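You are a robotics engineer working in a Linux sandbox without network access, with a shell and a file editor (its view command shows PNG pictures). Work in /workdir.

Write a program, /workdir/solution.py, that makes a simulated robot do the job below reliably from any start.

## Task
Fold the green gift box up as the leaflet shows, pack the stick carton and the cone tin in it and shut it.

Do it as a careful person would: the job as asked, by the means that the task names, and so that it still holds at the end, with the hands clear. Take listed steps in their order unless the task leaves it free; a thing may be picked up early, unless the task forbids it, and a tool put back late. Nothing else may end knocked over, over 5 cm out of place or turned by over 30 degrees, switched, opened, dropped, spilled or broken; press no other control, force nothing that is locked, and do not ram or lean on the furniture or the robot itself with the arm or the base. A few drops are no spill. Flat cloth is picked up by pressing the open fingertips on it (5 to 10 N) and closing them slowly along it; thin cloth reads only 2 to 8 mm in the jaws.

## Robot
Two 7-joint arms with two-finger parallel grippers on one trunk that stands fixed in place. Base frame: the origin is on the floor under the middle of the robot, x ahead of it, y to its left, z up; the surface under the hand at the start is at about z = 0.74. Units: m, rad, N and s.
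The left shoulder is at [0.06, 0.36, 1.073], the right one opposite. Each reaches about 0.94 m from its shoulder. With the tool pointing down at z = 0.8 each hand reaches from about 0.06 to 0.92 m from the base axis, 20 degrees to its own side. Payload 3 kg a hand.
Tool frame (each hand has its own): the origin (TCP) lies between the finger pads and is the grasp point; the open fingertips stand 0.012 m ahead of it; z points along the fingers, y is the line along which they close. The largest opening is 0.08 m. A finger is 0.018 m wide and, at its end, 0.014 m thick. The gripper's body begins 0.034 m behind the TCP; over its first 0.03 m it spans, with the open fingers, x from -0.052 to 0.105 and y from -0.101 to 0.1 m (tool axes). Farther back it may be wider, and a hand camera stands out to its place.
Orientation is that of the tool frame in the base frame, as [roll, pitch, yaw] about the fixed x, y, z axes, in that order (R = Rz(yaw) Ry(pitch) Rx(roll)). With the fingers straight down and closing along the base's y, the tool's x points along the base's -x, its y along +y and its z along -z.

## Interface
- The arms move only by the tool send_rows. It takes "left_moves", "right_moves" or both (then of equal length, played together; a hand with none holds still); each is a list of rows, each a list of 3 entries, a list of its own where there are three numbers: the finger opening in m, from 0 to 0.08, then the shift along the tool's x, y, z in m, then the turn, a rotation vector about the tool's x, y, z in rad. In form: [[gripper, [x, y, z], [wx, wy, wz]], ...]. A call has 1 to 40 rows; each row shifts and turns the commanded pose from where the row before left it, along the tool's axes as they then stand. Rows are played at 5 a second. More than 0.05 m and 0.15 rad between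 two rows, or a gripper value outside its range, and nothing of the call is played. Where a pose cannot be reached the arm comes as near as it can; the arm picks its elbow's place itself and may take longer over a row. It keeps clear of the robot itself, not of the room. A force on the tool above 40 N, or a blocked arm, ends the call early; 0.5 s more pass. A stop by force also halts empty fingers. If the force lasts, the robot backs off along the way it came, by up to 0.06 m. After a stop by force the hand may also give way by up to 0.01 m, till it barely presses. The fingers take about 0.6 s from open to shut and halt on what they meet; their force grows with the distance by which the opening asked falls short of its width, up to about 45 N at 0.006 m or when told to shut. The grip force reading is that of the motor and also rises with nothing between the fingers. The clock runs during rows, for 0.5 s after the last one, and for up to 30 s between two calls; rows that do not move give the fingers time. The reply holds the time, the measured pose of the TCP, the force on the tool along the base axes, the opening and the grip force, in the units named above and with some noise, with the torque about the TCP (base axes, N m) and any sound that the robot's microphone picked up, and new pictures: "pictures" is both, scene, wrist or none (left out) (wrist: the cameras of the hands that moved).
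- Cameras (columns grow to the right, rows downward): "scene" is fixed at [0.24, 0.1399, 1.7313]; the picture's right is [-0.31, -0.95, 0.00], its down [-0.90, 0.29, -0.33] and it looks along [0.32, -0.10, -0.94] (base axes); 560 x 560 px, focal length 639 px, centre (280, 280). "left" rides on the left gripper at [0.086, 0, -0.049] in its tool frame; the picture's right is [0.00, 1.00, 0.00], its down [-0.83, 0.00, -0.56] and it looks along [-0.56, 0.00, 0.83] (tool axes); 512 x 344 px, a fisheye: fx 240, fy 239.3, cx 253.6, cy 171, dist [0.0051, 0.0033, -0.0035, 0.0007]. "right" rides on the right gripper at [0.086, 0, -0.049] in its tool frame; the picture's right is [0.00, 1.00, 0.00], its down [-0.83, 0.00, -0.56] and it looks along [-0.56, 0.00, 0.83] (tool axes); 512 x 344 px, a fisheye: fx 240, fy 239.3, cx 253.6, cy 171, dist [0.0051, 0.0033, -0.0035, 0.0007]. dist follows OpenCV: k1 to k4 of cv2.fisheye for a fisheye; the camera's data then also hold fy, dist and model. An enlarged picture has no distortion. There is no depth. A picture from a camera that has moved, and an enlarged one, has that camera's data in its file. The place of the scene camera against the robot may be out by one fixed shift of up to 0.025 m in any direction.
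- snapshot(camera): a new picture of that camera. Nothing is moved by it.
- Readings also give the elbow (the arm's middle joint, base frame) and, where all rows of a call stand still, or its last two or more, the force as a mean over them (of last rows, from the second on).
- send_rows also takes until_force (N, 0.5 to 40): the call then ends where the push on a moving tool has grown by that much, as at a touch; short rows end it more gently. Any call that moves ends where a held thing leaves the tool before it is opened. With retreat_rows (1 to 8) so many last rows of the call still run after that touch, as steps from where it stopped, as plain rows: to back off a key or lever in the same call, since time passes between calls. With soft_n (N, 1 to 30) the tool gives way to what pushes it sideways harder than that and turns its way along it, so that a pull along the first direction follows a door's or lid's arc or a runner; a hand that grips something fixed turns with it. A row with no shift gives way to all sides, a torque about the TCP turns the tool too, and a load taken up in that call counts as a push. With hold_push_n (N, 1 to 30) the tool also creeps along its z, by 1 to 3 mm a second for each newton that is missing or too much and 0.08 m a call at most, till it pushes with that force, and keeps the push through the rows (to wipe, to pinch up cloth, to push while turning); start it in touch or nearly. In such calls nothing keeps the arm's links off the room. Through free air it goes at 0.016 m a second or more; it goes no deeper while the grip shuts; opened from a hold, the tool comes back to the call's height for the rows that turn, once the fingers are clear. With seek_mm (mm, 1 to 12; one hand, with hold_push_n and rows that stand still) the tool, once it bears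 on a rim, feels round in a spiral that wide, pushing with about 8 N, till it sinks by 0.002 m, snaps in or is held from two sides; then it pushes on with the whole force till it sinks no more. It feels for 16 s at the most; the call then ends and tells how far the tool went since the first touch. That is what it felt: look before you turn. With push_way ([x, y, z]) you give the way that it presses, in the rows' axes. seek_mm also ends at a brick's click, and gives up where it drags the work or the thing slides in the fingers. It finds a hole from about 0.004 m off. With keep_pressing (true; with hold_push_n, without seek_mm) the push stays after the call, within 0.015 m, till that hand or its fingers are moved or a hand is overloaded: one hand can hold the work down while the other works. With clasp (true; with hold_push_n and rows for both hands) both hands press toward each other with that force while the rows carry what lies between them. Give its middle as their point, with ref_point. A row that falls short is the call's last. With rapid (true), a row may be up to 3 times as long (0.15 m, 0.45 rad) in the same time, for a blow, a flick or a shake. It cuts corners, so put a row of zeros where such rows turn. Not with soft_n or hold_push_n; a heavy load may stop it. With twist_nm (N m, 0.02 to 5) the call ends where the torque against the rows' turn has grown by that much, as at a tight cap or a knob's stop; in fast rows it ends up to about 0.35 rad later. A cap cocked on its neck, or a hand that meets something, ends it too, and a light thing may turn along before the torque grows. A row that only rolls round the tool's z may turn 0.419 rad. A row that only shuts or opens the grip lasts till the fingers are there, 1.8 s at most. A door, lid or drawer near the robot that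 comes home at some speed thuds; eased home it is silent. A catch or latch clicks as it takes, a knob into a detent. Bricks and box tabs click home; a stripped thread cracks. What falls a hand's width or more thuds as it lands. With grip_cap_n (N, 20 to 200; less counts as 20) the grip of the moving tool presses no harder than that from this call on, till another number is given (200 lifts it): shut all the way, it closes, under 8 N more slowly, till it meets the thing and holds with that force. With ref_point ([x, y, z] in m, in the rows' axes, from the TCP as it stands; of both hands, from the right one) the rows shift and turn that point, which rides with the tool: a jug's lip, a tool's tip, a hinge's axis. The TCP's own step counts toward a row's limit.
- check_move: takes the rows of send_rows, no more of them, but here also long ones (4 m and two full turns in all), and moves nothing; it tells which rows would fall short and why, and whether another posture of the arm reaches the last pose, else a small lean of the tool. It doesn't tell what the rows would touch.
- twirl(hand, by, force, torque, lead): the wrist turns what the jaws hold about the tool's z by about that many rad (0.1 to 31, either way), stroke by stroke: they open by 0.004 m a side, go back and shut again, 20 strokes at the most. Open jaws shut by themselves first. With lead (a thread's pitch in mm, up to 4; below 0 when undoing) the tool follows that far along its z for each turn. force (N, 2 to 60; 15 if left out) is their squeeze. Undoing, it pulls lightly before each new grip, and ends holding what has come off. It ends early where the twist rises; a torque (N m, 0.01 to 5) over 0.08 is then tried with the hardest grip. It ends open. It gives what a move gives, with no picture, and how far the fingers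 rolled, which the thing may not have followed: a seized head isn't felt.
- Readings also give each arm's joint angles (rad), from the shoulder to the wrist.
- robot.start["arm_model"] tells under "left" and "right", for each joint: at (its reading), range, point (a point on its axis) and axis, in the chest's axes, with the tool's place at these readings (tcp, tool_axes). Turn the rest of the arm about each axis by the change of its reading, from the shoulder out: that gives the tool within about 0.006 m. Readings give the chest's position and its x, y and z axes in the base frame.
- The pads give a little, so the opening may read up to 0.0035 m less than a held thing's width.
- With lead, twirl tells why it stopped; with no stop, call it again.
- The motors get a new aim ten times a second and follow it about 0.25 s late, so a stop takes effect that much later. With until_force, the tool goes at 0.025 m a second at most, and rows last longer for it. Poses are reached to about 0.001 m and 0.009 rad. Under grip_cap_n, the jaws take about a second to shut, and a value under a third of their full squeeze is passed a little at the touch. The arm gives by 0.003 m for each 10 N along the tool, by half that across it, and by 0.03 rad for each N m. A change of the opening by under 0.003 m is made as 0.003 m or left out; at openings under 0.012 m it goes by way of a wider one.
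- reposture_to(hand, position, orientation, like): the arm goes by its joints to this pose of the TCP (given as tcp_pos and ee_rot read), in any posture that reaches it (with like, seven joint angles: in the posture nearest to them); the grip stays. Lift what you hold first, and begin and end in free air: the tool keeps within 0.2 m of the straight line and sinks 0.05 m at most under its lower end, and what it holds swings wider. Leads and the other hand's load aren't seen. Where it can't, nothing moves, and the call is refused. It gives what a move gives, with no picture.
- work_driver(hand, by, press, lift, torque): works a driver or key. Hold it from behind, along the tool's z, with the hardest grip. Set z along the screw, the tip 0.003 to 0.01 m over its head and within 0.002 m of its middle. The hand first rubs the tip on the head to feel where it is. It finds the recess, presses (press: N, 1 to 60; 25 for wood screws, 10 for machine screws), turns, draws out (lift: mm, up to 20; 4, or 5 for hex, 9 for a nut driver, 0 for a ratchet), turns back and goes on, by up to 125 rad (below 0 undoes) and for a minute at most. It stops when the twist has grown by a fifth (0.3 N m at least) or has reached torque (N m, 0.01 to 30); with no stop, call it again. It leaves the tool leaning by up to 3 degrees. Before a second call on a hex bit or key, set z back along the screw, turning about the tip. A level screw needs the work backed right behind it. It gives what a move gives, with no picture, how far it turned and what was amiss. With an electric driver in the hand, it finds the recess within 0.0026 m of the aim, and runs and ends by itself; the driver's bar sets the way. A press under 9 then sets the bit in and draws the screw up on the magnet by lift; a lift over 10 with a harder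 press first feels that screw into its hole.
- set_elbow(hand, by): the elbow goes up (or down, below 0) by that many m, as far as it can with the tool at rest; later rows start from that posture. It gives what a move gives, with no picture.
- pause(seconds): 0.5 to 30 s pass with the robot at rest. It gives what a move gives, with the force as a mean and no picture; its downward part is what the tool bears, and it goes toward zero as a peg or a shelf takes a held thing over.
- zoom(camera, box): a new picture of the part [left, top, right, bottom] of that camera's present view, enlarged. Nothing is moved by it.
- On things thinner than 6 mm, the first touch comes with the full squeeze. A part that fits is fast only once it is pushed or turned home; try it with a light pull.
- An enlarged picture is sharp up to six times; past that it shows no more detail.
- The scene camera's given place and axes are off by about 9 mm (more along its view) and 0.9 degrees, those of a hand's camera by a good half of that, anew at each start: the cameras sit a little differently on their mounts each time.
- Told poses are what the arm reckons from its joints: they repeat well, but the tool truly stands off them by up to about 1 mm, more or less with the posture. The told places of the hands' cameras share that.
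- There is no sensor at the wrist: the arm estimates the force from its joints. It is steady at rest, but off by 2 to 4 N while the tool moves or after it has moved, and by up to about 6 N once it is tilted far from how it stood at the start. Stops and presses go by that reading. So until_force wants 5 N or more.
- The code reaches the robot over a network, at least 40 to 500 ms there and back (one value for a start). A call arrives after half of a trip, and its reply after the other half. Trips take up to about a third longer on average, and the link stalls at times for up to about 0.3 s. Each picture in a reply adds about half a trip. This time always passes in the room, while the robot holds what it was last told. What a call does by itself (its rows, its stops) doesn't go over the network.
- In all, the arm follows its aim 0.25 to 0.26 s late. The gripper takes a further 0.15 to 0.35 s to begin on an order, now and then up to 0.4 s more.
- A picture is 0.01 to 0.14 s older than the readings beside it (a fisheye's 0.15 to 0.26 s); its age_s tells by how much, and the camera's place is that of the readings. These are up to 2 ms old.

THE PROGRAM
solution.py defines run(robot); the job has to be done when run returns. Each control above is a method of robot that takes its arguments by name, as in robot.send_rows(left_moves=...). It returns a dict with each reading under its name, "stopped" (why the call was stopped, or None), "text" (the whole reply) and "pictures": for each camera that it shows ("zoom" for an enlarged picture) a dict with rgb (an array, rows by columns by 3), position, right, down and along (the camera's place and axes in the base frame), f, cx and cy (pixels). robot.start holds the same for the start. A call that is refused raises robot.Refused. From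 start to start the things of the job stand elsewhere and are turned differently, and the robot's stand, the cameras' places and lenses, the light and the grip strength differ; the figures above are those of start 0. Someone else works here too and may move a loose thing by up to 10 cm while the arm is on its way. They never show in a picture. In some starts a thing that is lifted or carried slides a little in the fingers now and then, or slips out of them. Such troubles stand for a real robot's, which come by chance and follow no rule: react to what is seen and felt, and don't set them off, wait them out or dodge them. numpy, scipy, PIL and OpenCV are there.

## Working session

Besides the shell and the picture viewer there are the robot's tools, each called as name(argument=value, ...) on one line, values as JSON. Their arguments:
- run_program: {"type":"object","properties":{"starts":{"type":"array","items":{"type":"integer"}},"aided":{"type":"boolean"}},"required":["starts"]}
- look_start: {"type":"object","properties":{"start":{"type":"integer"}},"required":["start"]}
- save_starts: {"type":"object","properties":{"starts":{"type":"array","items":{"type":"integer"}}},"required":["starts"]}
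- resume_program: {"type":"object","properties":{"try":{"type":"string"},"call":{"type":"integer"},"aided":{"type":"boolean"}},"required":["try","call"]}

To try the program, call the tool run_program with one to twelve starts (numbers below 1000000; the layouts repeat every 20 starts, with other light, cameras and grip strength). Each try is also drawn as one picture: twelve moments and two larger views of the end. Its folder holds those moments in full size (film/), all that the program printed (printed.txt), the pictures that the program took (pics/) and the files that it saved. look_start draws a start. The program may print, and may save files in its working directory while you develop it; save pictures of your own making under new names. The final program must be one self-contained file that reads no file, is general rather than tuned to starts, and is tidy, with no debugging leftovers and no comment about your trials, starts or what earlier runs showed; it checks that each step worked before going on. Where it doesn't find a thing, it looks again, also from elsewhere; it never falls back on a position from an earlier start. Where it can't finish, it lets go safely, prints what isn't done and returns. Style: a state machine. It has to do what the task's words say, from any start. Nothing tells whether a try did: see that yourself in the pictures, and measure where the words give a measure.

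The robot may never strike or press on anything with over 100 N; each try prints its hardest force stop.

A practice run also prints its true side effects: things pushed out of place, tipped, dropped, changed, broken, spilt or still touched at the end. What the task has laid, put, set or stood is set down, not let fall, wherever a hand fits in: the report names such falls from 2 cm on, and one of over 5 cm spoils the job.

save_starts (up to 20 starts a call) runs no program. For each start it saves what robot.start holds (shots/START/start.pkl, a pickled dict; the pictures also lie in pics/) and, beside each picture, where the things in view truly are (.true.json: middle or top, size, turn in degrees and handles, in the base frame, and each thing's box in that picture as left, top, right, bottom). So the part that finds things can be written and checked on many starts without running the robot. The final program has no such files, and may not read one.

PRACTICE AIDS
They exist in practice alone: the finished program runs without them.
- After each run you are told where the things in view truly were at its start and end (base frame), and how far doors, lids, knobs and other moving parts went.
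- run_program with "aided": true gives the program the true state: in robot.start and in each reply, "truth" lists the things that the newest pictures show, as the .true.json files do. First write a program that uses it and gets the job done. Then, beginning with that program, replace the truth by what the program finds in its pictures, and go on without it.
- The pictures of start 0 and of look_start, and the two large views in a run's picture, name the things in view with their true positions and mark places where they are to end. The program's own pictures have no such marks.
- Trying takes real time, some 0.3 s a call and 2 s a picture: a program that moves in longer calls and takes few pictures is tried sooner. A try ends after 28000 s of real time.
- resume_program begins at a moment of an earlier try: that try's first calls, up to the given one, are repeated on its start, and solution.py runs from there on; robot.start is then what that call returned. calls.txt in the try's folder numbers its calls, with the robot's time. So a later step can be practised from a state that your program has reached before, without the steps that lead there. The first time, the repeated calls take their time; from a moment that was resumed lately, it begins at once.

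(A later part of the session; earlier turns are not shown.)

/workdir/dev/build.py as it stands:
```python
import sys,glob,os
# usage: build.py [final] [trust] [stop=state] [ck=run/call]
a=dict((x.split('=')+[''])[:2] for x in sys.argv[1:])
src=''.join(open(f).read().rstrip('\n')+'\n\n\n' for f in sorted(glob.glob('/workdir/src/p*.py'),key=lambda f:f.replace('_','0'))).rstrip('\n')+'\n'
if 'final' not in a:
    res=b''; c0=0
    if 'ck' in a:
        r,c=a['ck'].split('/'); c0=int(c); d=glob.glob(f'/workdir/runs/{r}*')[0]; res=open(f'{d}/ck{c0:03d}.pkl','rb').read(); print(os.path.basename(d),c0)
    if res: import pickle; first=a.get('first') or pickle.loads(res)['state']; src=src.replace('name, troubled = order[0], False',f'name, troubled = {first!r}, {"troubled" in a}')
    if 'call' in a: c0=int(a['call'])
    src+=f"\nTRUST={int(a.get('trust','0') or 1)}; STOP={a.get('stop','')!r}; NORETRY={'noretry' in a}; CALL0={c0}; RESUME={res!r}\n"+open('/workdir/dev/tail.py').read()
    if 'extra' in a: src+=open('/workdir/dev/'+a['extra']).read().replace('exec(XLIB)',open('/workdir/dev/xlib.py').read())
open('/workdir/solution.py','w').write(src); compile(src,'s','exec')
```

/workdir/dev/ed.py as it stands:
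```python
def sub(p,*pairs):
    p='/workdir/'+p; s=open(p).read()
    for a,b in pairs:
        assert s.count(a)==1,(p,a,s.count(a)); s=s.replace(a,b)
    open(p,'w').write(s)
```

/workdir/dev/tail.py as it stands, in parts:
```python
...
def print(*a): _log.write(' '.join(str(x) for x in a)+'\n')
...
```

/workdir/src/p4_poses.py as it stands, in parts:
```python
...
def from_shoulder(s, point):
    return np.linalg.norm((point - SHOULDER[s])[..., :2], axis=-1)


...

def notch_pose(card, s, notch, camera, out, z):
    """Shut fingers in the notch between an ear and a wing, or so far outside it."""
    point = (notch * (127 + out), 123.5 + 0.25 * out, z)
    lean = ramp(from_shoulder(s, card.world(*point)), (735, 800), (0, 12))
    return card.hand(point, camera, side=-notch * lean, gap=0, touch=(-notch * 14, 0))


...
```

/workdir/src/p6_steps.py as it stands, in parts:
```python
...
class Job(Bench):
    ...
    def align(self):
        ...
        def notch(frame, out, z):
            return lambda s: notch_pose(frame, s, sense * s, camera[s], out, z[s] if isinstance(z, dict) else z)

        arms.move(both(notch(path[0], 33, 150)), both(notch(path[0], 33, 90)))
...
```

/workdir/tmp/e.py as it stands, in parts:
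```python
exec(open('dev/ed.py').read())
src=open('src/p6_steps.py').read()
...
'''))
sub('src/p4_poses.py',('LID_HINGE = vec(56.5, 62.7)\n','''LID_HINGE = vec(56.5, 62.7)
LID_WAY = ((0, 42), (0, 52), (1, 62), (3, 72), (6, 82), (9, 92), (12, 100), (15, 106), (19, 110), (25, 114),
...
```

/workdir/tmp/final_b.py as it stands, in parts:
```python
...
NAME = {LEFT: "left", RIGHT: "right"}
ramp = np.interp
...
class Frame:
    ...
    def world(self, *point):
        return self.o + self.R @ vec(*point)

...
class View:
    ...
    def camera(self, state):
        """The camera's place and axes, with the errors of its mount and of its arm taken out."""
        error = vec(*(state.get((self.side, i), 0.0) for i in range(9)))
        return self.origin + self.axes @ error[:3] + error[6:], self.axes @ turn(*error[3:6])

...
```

View /workdir/tmp/v236.png

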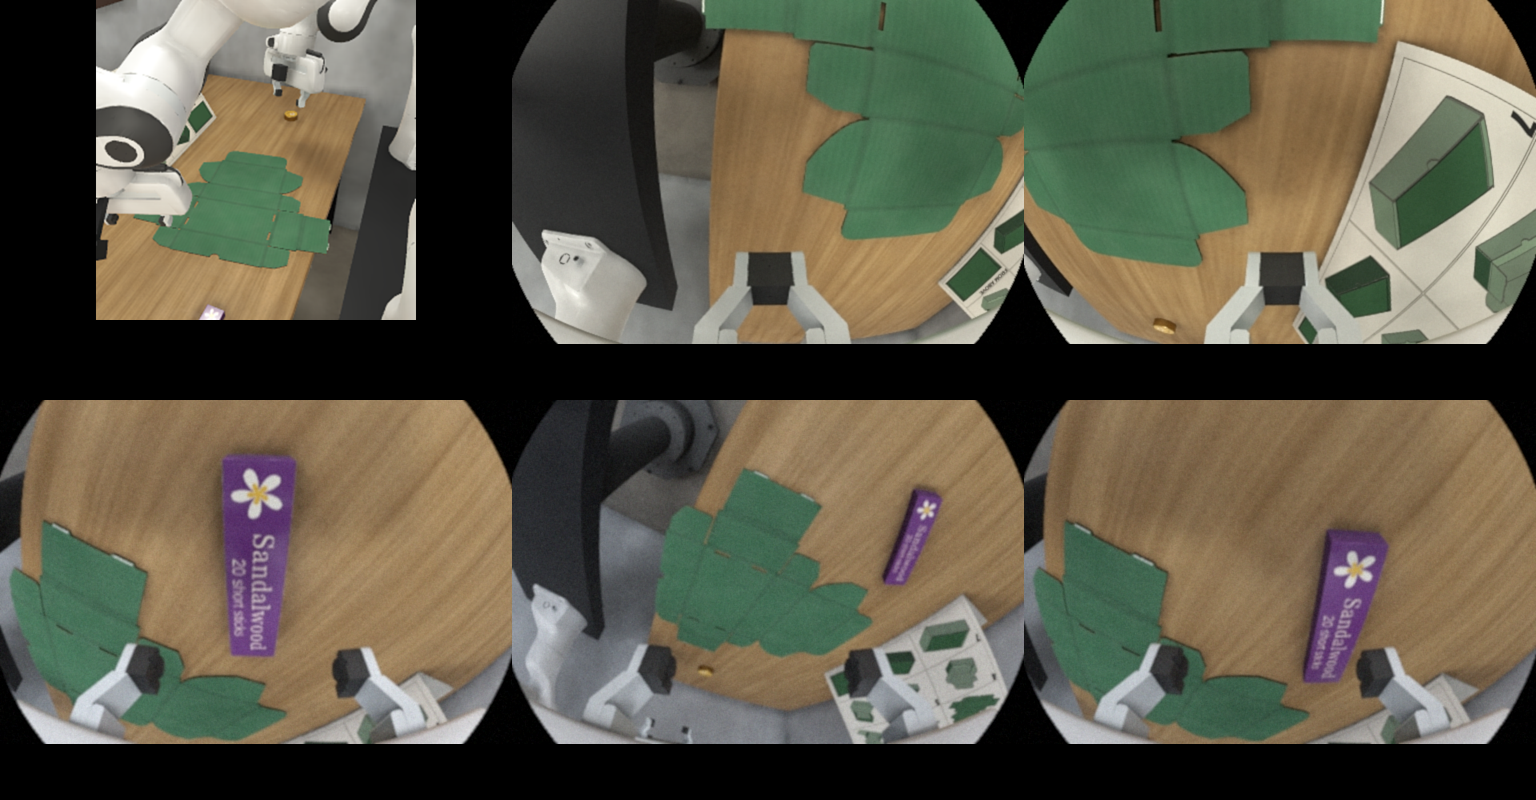

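```bash
cd /workdir && cat > solution.py <<'EOF'
def run(robot):
    print(robot.start["stopped"]); print("\n".join(l for l in robot.start["text"].split("\n") if not l.startswith(("chest","left_joint","right_joint","left_elbow","right_elbow"))))
EOF
```

```text
(no output)
```

resume_program(try="runs/127_start235", call=18, aided=true)

```text
start 235: the program ran to its end; ended at 39 s after 0 calls; force stops 0; side effects: none; picture: runs/130_start235/film.png
truly, at the start (base frame, m): green gift box middle [0.448, 0.072, 0.741], turned -85.0 degrees; stick carton middle [0.54, 0.356, 0.749], turned -57.0 degrees; green gift box inside top [0.452, 0.072, 0.743], turned -85.0 degrees; cone tin middle [0.543, -0.303, 0.749], turned 52.0 degrees; green gift box right back ear middle [0.544, -0.051, 0.741], turned to 0.0 degrees (shut 90.0, open 0.0); green gift box right inner wall middle [0.465, -0.134, 0.741], turned to 0.0 degrees (shut 90.0, open 0.0); green gift box right wall top middle [0.462, -0.101, 0.741], turned to 0.0 degrees (shut 90.0, open 0.0); green gift box left lid wing middle [0.611, 0.205, 0.741], turned to 0.0 degrees (shut 90.0, open 0.0); green gift box right outer wall middle [0.46, -0.067, 0.741], turned to -0.0 degrees (shut 90.0, open 0.0); green gift box left back ear middle [0.523, 0.208, 0.741], turned to 0.0 degrees (shut 90.0, open 0.0); green gift box right lid wing middle [0.631, -0.033, 0.741], turned to 0.0 degrees (shut 90.0, open 0.0); green gift box left inner wall middle [0.432, 0.277, 0.741], turned to 0.0 degrees (shut 90.0, open 0.0); green gift box left wall top middle [0.434, 0.244, 0.741], turned to 0.0 degrees (shut 90.0, open 0.0); green gift box left outer wall middle [0.437, 0.21, 0.741],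 turned to -0.0 degrees (shut 90.0, open 0.0); green gift box right front ear middle [0.374, -0.065, 0.741], turned to -0.0 degrees (shut 90.0, open 0.0); green gift box lid middle [0.62, 0.086, 0.741], turned to -0.0 degrees (shut 90.0, open 0.0)
truly, at the end (base frame, m): green gift box middle [0.448, 0.072, 0.741], turned -85.0 degrees; stick carton middle [0.607, 0.344, 0.749], turned -58.0 degrees; green gift box inside top [0.452, 0.072, 0.743], turned -85.0 degrees; cone tin middle [0.543, -0.303, 0.749], turned 52.0 degrees; green gift box left inner wall middle [0.432, 0.277, 0.741], turned to 0.0 degrees (shut 90.0, open 0.0); green gift box right inner wall middle [0.465, -0.134, 0.741], turned to 0.0 degrees (shut 90.0, open 0.0); green gift box left wall top middle [0.434, 0.244, 0.741], turned to 0.0 degrees (shut 90.0, open 0.0); green gift box right wall top middle [0.462, -0.101, 0.741], turned to 0.0 degrees (shut 90.0, open 0.0); green gift box left outer wall middle [0.437, 0.21, 0.741], turned to -0.0 degrees (shut 90.0, open 0.0); green gift box right outer wall middle [0.46, -0.067, 0.741], turned to -0.0 degrees (shut 90.0, open 0.0); green gift box left front ear middle [0.352, 0.194, 0.741], turned to -0.0 degrees (shut 90.0, open 0.0); green gift box right front ear middle [0.374, -0.065, 0.741], turned to -0.0 degrees (shut 90.0, open 0.0); green gift box left back ear middle [0.523, 0.208, 0.741], turned to 0.0 degrees (shut 90.0, open 0.0); green gift box right back ear middle [0.544, -0.051, 0.741], turned to 0.0 degrees (shut 90.0, open 0.0); green gift box left lid wing middle [0.611, 0.205, 0.741], turned to 0.0 degrees (shut 90.0, open 0.0); green gift box right lid wing middle [0.631, -0.033, 0.741], turned to 0.0 degrees (shut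 90.0, open 0.0)
truly, parts that move: green gift box right back ear turns from 90 (shut) to 0 (open) degrees: 0 at the start, 0 to 0 on the way, 0 at the end; green gift box right inner wall turns from 90 (shut) to 0 (open) degrees: 0 at the start, 0 to 0 on the way, 0 at the end; green gift box right wall top turns from 90 (shut) to 0 (open) degrees: 0 at the start, 0 to 0 on the way, 0 at the end; green gift box left lid wing turns from 90 (shut) to 0 (open) degrees: 0 at the start, 0 to 0 on the way, 0 at the end; green gift box right outer wall turns from 90 (shut) to 0 (open) degrees: -0 at the start, -0 to -0 on the way, -0 at the end; green gift box left back ear turns from 90 (shut) to 0 (open) degrees: 0 at the start, 0 to 0 on the way, 0 at the end; green gift box right lid wing turns from 90 (shut) to 0 (open) degrees: 0 at the start, 0 to 0 on the way, 0 at the end; green gift box left inner wall turns from 90 (shut) to 0 (open) degrees: 0 at the start, 0 to 0 on the way, 0 at the end
None
time: 38.9
left_tcp_pos: [0.4199, 0.3213, 0.9617]
left_ee_rot: [-3.046, 0.194, 2.101]
left_force: [1.6, 0.5, -0.3]
left_ft_torque: [-0.2, 0.2, 0.07]
left_width: 0.08
left_finger_force: 0.2
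right_tcp_pos: [0.4597, -0.1806, 0.961]
right_ee_rot: [3.051, 0.187, -1.927]
right_force: [0.5, 0.3, 1.0]
right_ft_torque: [-0.03, 0.01, 0.02]
right_width: 0.08
right_finger_force: 0.0
left joints allow a turn about the tool's z of: [3.316, -3.84]
right joints allow a turn about the tool's z of: [3.142, -2.618]
```

resume_program(try="runs/127_start236", call=39, aided=true)

```text
start 236: the program ran to its end; ended at 87 s after 0 calls; force stops 1, the hardest at 40 N; side effects: none; picture: runs/131_start236/film.png
truly, at the start (base frame, m): green gift box middle [0.51, -0.069, 0.741], turned 120.0 degrees; stick carton middle [0.38, 0.267, 0.749], turned 148.0 degrees; green gift box inside top [0.506, -0.071, 0.743], turned 120.0 degrees; cone tin middle [0.474, -0.43, 0.749], turned 76.0 degrees; green gift box left inner wall middle [0.613, -0.247, 0.741], turned to 0.0 degrees (shut 90.0, open 0.0); green gift box left wall top middle [0.597, -0.218, 0.741], turned to 0.0 degrees (shut 90.0, open 0.0); green gift box left back ear middle [0.501, -0.224, 0.741], turned to 0.0 degrees (shut 90.0, open 0.0); green gift box left outer wall middle [0.58, -0.189, 0.741], turned to -0.0 degrees (shut 90.0, open 0.0); green gift box left lid wing middle [0.42, -0.259, 0.741], turned to 0.0 degrees (shut 90.0, open 0.0); green gift box left front ear middle [0.649, -0.138, 0.741], turned to -0.0 degrees (shut 90.0, open 0.0); green gift box right front ear middle [0.519, 0.086, 0.741], turned to -0.0 degrees (shut 90.0, open 0.0); green gift box back wall middle [0.434, -0.113, 0.741], turned to -0.0 degrees (shut 90.0, open 0.0); leaflet middle [0.812, -0.118, 0.873], turned -89.0 degrees; green gift box front wall middle [0.585, -0.025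, 0.741], turned to 0.0 degrees (shut 90.0, open 0.0); green gift box lid middle [0.361, -0.156, 0.741], turned to -0.0 degrees (shut 90.0, open 0.0); green gift box right outer wall middle [0.44, 0.051, 0.741], turned to -0.0 degrees (shut 90.0, open 0.0)
truly, at the end (base frame, m): green gift box middle [0.458, 0.102, 0.742], turned -172.0 degrees; stick carton middle [0.379, 0.403, 0.749], turned 90.0 degrees; green gift box inside top [0.459, 0.098, 0.743], turned -172.0 degrees; cone tin middle [0.474, -0.43, 0.749], turned 76.0 degrees; green gift box right back ear middle [0.342, -0.001, 0.742], turned to 0.3 degrees (shut 90.0, open 0.0); green gift box right lid wing middle [0.364, -0.086, 0.742], turned to 0.2 degrees (shut 90.0, open 0.0); green gift box right wall top middle [0.287, 0.078, 0.742], turned to 0.0 degrees (shut 90.0, open 0.0); green gift box right inner wall middle [0.254, 0.074, 0.743], turned to 0.0 degrees (shut 90.0, open 0.0); green gift box right outer wall middle [0.321, 0.083, 0.742], turned to 0.7 degrees (shut 90.0, open 0.0); green gift box lid middle [0.482, -0.069, 0.741], turned to 0.0 degrees (shut 90.0, open 0.0); green gift box back wall middle [0.47, 0.016, 0.742], turned to -0.1 degrees (shut 90.0, open 0.0); green gift box tuck flap middle [0.493, -0.15, 0.741], turned to -0.0 degrees (shut 90.0, open 0.0); green gift box right front ear middle [0.318, 0.169, 0.742], turned to 0.4 degrees (shut 90.0, open 0.0); leaflet middle [0.813, -0.118, 0.873], turned -89.0 degrees; green gift box left back ear middle [0.599, 0.035, 0.742], turned to 0.3 degrees (shut 90.0, open 0.0); green gift box left lid wing middle [0.601, -0.053, 0.742], turned to 0.4 degrees (shut 90.0, open 0.0)
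truly, parts that move: green gift box left inner wall turns from 90 (shut) to 0 (open) degrees: 0 at the start, 0 to 0 on the way, -0 at the end; green gift box left wall top turns from 90 (shut) to 0 (open) degrees: 0 at the start, 0 to 0 on the way, -0 at the end; green gift box left back ear turns from 90 (shut) to 0 (open) degrees: 0 at the start, 0 to 0.3 on the way, 0.3 at the end; green gift box left outer wall turns from 90 (shut) to 0 (open) degrees: -0 at the start, -0 to -0 on the way, 0 at the end; green gift box left lid wing turns from 90 (shut) to 0 (open) degrees: 0 at the start, 0 to 0.4 on the way, 0.4 at the end; green gift box left front ear turns from 90 (shut) to 0 (open) degrees: -0 at the start, -0 to 0.1 on the way, 0.1 at the end; green gift box right front ear turns from 90 (shut) to 0 (open) degrees: -0 at the start, -0 to 0.4 on the way, 0.4 at the end; green gift box back wall turns from 90 (shut) to 0 (open) degrees: -0 at the start, -0.1 to -0 on the way, -0.1 at the end
None
time: 86.5
left_tcp_pos: [0.6494, -0.0042, 1.0001]
left_ee_rot: [-3.137, -0.007, 1.712]
left_force: [0.6, -0.9, 1.6]
left_ft_torque: [0.07, -0.06, -0.14]
left_width: 0.0
left_finger_force: 0.1
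right_tcp_pos: [0.3024, -0.054, 0.7656]
right_ee_rot: [3.133, -0.009, -1.431]
right_force: [0.5, -3.0, -1.5]
right_ft_torque: [0.59, 0.13, -0.15]
right_width: 0.0
right_finger_force: 22.1
left joints allow a turn about the tool's z of: [2.967, -3.142]
stops so far: 1, the hardest at 40 N
```

resume_program(try="runs/127_start236", call=38, aided=false)

```text
start 236: the program ran to its end; ended at 83 s after 0 calls; force stops 1, the hardest at 40 N; side effects: none; picture: runs/132_start236/film.png
truly, at the start (base frame, m): green gift box middle [0.51, -0.069, 0.741], turned 120.0 degrees; stick carton middle [0.38, 0.267, 0.749], turned 148.0 degrees; green gift box inside top [0.506, -0.071, 0.743], turned 120.0 degrees; cone tin middle [0.474, -0.43, 0.749], turned 76.0 degrees; green gift box left inner wall middle [0.613, -0.247, 0.741], turned to 0.0 degrees (shut 90.0, open 0.0); green gift box left wall top middle [0.597, -0.218, 0.741], turned to 0.0 degrees (shut 90.0, open 0.0); green gift box left back ear middle [0.501, -0.224, 0.741], turned to 0.0 degrees (shut 90.0, open 0.0); green gift box left outer wall middle [0.58, -0.189, 0.741], turned to -0.0 degrees (shut 90.0, open 0.0); green gift box left lid wing middle [0.42, -0.259, 0.741], turned to 0.0 degrees (shut 90.0, open 0.0); green gift box left front ear middle [0.649, -0.138, 0.741], turned to -0.0 degrees (shut 90.0, open 0.0); green gift box right front ear middle [0.519, 0.086, 0.741], turned to -0.0 degrees (shut 90.0, open 0.0); green gift box back wall middle [0.434, -0.113, 0.741], turned to -0.0 degrees (shut 90.0, open 0.0); leaflet middle [0.812, -0.118, 0.873], turned -89.0 degrees; green gift box front wall middle [0.585, -0.025, 0.741], turned to 0.0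 degrees (shut 90.0, open 0.0); green gift box lid middle [0.361, -0.156, 0.741], turned to -0.0 degrees (shut 90.0, open 0.0); green gift box right outer wall middle [0.44, 0.051, 0.741], turned to -0.0 degrees (shut 90.0, open 0.0)
truly, at the end (base frame, m): green gift box middle [0.458, 0.102, 0.742], turned -172.0 degrees; stick carton middle [0.379, 0.403, 0.749], turned 90.0 degrees; green gift box inside top [0.459, 0.098, 0.743], turned -172.0 degrees; cone tin middle [0.474, -0.43, 0.749], turned 76.0 degrees; green gift box left back ear middle [0.599, 0.035, 0.742], turned to 0.3 degrees (shut 90.0, open 0.0); green gift box right back ear middle [0.342, -0.001, 0.742], turned to 0.3 degrees (shut 90.0, open 0.0); green gift box left lid wing middle [0.601, -0.053, 0.742], turned to 0.4 degrees (shut 90.0, open 0.0); green gift box right lid wing middle [0.364, -0.086, 0.742], turned to 0.2 degrees (shut 90.0, open 0.0); green gift box left wall top middle [0.63, 0.126, 0.742], turned to -0.0 degrees (shut 90.0, open 0.0); green gift box right wall top middle [0.287, 0.078, 0.742], turned to 0.0 degrees (shut 90.0, open 0.0); green gift box left inner wall middle [0.663, 0.131, 0.742], turned to -0.0 degrees (shut 90.0, open 0.0); green gift box right inner wall middle [0.254, 0.074, 0.743], turned to 0.0 degrees (shut 90.0, open 0.0); green gift box left outer wall middle [0.596, 0.121, 0.742], turned to 0.0 degrees (shut 90.0, open 0.0); green gift box right outer wall middle [0.321, 0.083, 0.742], turned to 0.7 degrees (shut 90.0, open 0.0); green gift box lid middle [0.482, -0.069, 0.741], turned to 0.0 degrees (shut 90.0, open 0.0); green gift box back wall middle [0.47, 0.016, 0.742], turned to -0.1 degrees (shut 90.0, open 0.0)
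truly, parts that move: green gift box left inner wall turns from 90 (shut) to 0 (open) degrees: 0 at the start, 0 to 0 on the way, -0 at the end; green gift box left wall top turns from 90 (shut) to 0 (open) degrees: 0 at the start, 0 to 0 on the way, -0 at the end; green gift box left back ear turns from 90 (shut) to 0 (open) degrees: 0 at the start, 0 to 0.3 on the way, 0.3 at the end; green gift box left outer wall turns from 90 (shut) to 0 (open) degrees: -0 at the start, -0 to -0 on the way, 0 at the end; green gift box left lid wing turns from 90 (shut) to 0 (open) degrees: 0 at the start, 0 to 0.4 on the way, 0.4 at the end; green gift box left front ear turns from 90 (shut) to 0 (open) degrees: -0 at the start, -0 to 0.1 on the way, 0.1 at the end; green gift box right front ear turns from 90 (shut) to 0 (open) degrees: -0 at the start, -0 to 0.4 on the way, 0.4 at the end; green gift box back wall turns from 90 (shut) to 0 (open) degrees: -0 at the start, -0.1 to -0 on the way, -0.1 at the end
stopped in row 2 (left hand): the force on the tool passed its limit at 40 N (the readings are from after the stop); the commanded pose is now the measured one
time: 83.0
left_tcp_pos: [0.6488, -0.0049, 0.7669]
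left_ee_rot: [-3.138, -0.007, 1.712]
left_force: [-0.1, -0.7, 1.8]
left_ft_torque: [0.04, -0.03, 0.0]
left_width: 0.0
left_finger_force: 0.1
right_tcp_pos: [0.3023, -0.0537, 0.7659]
right_ee_rot: [3.135, -0.009, -1.431]
right_force: [-0.1, -3.2, -1.4]
right_ft_torque: [0.68, 0.02, -0.16]
right_width: 0.0
right_finger_force: 22.1
left joints allow a turn about the tool's z of: [3.142, -3.316]
right joints allow a turn about the tool's z of: [3.665, -3.665]
stops so far: 1, the hardest at 40 N
stopped in row 2 (left hand): the force on the tool passed its limit at 40 N (the readings are from after the stop); the commanded pose is now the measured one
```

```bash
cd /workdir && grep -n "def recover" -A32 src/p6_steps.py src/p5_job.py | cut -d- -f3- | cut -c1-140; grep -n "def map_desk" -A45 src/p2b_things.py
```

```text
src/p5_job.py:60:    def recover(self, folds):
        """Frees the hands and finds the box again, if need be from other places."""
        self.let_go()
        if not self.desk:
            return
        self.slack.update(dict.fromkeys(folds, 6))
        for shift in ((0, 0, 0), (-60, 0, 70), (50, 0, 110)):
            self.overlook(*NAME)
            self.arms.move(both(lambda s: self.arms.aim[s].moved(shift)))
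            with suppress(Trouble):
                self.look(*NAME, scan=folds)
                self.overlook(*NAME)
                return
        raise Trouble("the box was not found again")

    def touch_table(self, pose_at, sides):
        """The height at which fingertips that come down meet the table; 0 where they are beyond its edge."""
        self.arms.work(*({s: pose_at(s, z) for s in sides} | rest(rows) for z, rows in ((10, 1), (2.5, 2), (-3, 5))),
                       rest())
        return {s: self.arms.lag(s)[2] - 3 if self.arms.lag(s)[2] > 1.2 else 0.0 for s in sides}

    def pin(self, s, pose, depth, pull=0.0):
        """Presses the card to the table; `pull` is the force along Y that the hand will bear."""
        sink = unit((SHOULDER[s] - pose.p) * (1, 1, 0)) * (0.5, 0.28, 0) - UP
        brace = self.box.R @ vec(0, pull, 0) * (0.42, 0.3, 0)
        self.arms.work(to(s, pose.raised(10)), to(s, pose.raised(2.5), 2), to(s, pose, 2),
                       to(s, pose.moved(2.5 * sink), 2), to(s, pose.moved(depth * sink + brace), 3), rest(2))
        if not depth - 2.2 < self.arms.lag(s)[2] < depth + 4:
            raise Trouble("the fingertips did not land on the card")

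    def unpin(self, s, pose, height):
        self.arms.work(to(s, pose.raised(3), 3), to(s, pose.raised(3 + height)))

124:def map_desk(views, state):
125-    """The table's front edge and right end, the leaflet's foot and middle, and the bare wood."""
126-    seen, wood, pale = np.zeros((3, *GRID.shape[:2]))
127-    for view in views:
128-        image, shown = top_view(view, state, 0)
129-        warm = colour_shares(image, shown)[0]
130-        r, g, b = cv2.split(image)
131-        plain = shown & ((g - np.maximum(r, b)) / (g + 12) < GREEN / 2)
132-        seen += shown
133-        wood += plain & (warm > -0.14)
134-        pale += plain & (warm < -0.18)
135-    card = grown(under_card(frame_of(state)), 12)
136-    bare, other = (wood > 0.5 * seen) & ~card, (pale > 0.5 * seen) & ~card
137-    xs, ys = GRID[:, 0, 0], GRID[0, :, 1]
138-
139-    def step_up(mask, span, columns, depth):
140-        """How clearly a mask sets in within a span of x, and where."""
141-        rows = mask[:, columns].sum(axis=1)
142-        rise = [rows[i:i + depth].mean() - rows[i - depth:i].mean() if span[0] < x < span[1] else 0
143-                for i, x in enumerate(xs)]
144-        return max(rise) * CELL, xs[np.argmax(rise)]
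145-
146-    def sheared(mask, slope):
147-        """A mask shifted along x, so that lines of this slope run straight across."""
148-        return cv2.warpAffine(1.0 * mask, vec((1, 0, 0), (-slope, 1, -slope * ys[0] / CELL)), mask.shape[::-1])
149-
150-    width, edge = step_up(1.0 * bare - other, (140, 480), abs(ys) < 450, 6)
151-    if width < 250:
152-        raise Trouble("the table's edge was not seen")
153-    span = edge + 350, min(edge + 580, 1050)
154-    (width, foot), slope = max((step_up(sheared(1.0 * other - bare, slope), span, abs(ys) < 420, 4), slope)
155-                               for slope in np.linspace(-0.24, 0.24, 25))
156-    strip = (sheared(other, slope)[(xs > foot) & (xs < foot + 15)] > 0.5).any(axis=0) & (abs(ys) < 440)
157-    if width < 200 or not strip.any():
158-        raise Trouble("the leaflet was not seen")
159-    middle, depth = np.mean(np.percentile(ys[strip], (2, 98))), (xs > edge + 20) & (xs < foot)
160-    beyond = (other[depth].sum(axis=0) > np.maximum(2 * bare[depth].sum(axis=0), 15)) & (ys < middle - 450)
161-    bare = grown(grown(bare | card, 9), -9)
162-    end = ys[beyond].max() if beyond.any() else middle - 600
163-    return Desk(edge, end, foot + slope * middle, middle, bare)
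164-
165-
```

```bash
cd /workdir && python3 - <<'EOF'
exec(open('dev/ed.py').read())
sub('src/p4_poses.py',('''def notch_pose(card, s, notch, camera, out, z):
    """Shut fingers in the notch between an ear and a wing, or so far outside it."""
    point = (notch * (127 + out), 123.5 + 0.25 * out, z)
    lean = ramp(from_shoulder(s, card.world(*point)), (735, 800), (0, 12))
''','''def notch_pose(card, desk, s, notch, camera, out, z):
    """Shut fingers in the notch between an ear and a wing, or so far outside it; far out they lean inward."""
    point = (notch * (127 + out), 123.5 + 0.25 * out, z)
    far = card.world(*point)
    lean = max(ramp(from_shoulder(s, far), (735, 800), (0, 12)), ramp(far[0] - desk.foot, (-145, -105), (0, 12)))
'''))
sub('src/p6_steps.py',('''            return lambda s: notch_pose(frame, s, sense * s, camera[s], out, z[s] if isinstance(z, dict) else z)
''','''            heights = z if isinstance(z, dict) else dict.fromkeys(NAME, z)
            return lambda s: notch_pose(frame, self.desk, s, sense * s, camera[s], out, heights[s])
'''))
EOF
for d in runs/125_start* runs/122_start*; do [ -f $d/log.txt ] && awk -v d=$(basename $d) '/^==/{st=$0} /NOTE.*force/{print d, st, substr($0,1,110)}' $d/log.txt; done | cut -c1-170; grep -h "desk \[" runs/125_*/log.txt runs/115_*/log.txt runs/129_*/log.txt 2>/dev/null | cut -c1-70
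```

```text
125_start200 == left side #128 292s   NOTE #141 330s send_rows stopped in row 10 (left hand): the force on the tool passed its limit at 40 N (the 
125_start200 == left side #128 292s   NOTE #144 337s send_rows stopped in row 2 (left hand): the force on the tool passed its limit at 40 N (the r
125_start200 == right side #152 352s   NOTE #166 390s send_rows stopped in row 3 (right hand): the force on the tool passed its limit at 40 N (the 
125_start201 == align #33 69s   NOTE #39 80s send_rows stopped in row 7 (left hand): the force on the tool passed its limit at 40 N (the rea
122_start102 == front wall #63 131s   NOTE #73 146s send_rows stopped in row 5 (left hand): the force on the tool passed its limit at 40 N (the re
122_start136 == align #12 19s   NOTE #28 54s send_rows stopped in row 3 (left hand): the force on the tool passed its limit at 40 N (the rea
122_start136 == align #12 19s   NOTE #29 57s send_rows stopped in row 8 (left hand): the force on the tool passed its limit at 40 N (the rea
122_start136 == align #36 77s   NOTE #41 86s send_rows stopped in row 7 (right hand): the force on the tool passed its limit at 40 N (the re
122_start136 == front wall #75 153s   NOTE #83 164s send_rows stopped in row 7 (left hand): the force on the tool passed its limit at 40 N (the re
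  desk [ 297.  -633.   786.   -85.5] card [414.6 -52.1 -82.5] {'stick 
  desk [ 348.  -636.   828.    28.5] card [ 553.7 -129.    34.8] {'sti
  desk [ 246.  -687.   739.6  -78. ] card [448.1 -43.8 -94.5] {'stick 
  desk [ 396.  -585.   852.9   81. ] card [ 585.2   51.1 -142.4] {'sti
  desk [ 396.  -684.   868.3  -28.5] card [ 547.1 -104.9  -77.3] {'sti
  desk [ 294. -738.  780. -150.] card [ 525.2  -96.7 -134.8] {'stick c
  desk [ 348.  -534.   826.4   24. ] card [477.3  71.1 -64.1] {'stick 
  desk [ 348.  -534.   825.8  111. ] card [ 530.4   49.6 -117.2] {'sti
  desk [ 345. -684.  843.  -84.] card [ 491.6 -100.7  145.6] {'stick c
  desk [ 297.  -684.   770.6  -64.5] card [440.9 -44.5 -77.5] {'stick 
  desk [ 297.  -636.   789.   -88.5] card [414.8 -53.  -82.5] {'stick 
  desk [ 246.  -537.   741.    97.5] card [499.5  32.7 140. ] {'stick 
  desk [ 249. -636.  723.  -36.] card [413.6  23.1 -92.8] {'stick cart
  desk [ 246.  -687.   741.   -79.5] card [448.5 -44.4 -94.7] {'stick 
  desk [ 246. -537.  738.   78.] card [430.1 112.  -68.2] {'stick cart
  desk [ 243.  -738.   729.  -112.5] card [ 423.1 -117.4 -107.9] {'sti
  desk [ 297. -735.  783. -150.] card [ 526.5  -97.1 -134.8] {'stick c
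  desk [ 348. -537.  825.   -3.] card [477.   69.8 -64.2] {'stick cart
  desk [ 345. -537.  825.  111.] card [ 529.8   48.4 -117.4] {'stick c
  desk [ 297. -684.  771.  -63.] card [440.9 -44.5 -77.3] {'stick cart
  desk [ 246. -537.  714.  114.] card [418.5  86.1 -81.1] {'stick cart
  desk [ 348.  -588.   819.3  133.5] card [449.3  70.8 -85.4] {'stick 
  desk [ 249.  -687.   721.9 -121.5] card [510.  -68.7 120.4] {'stick 
```

```bash
cd /workdir && python3 dev/build.py stop=crease && echo built
```

```text
built
```

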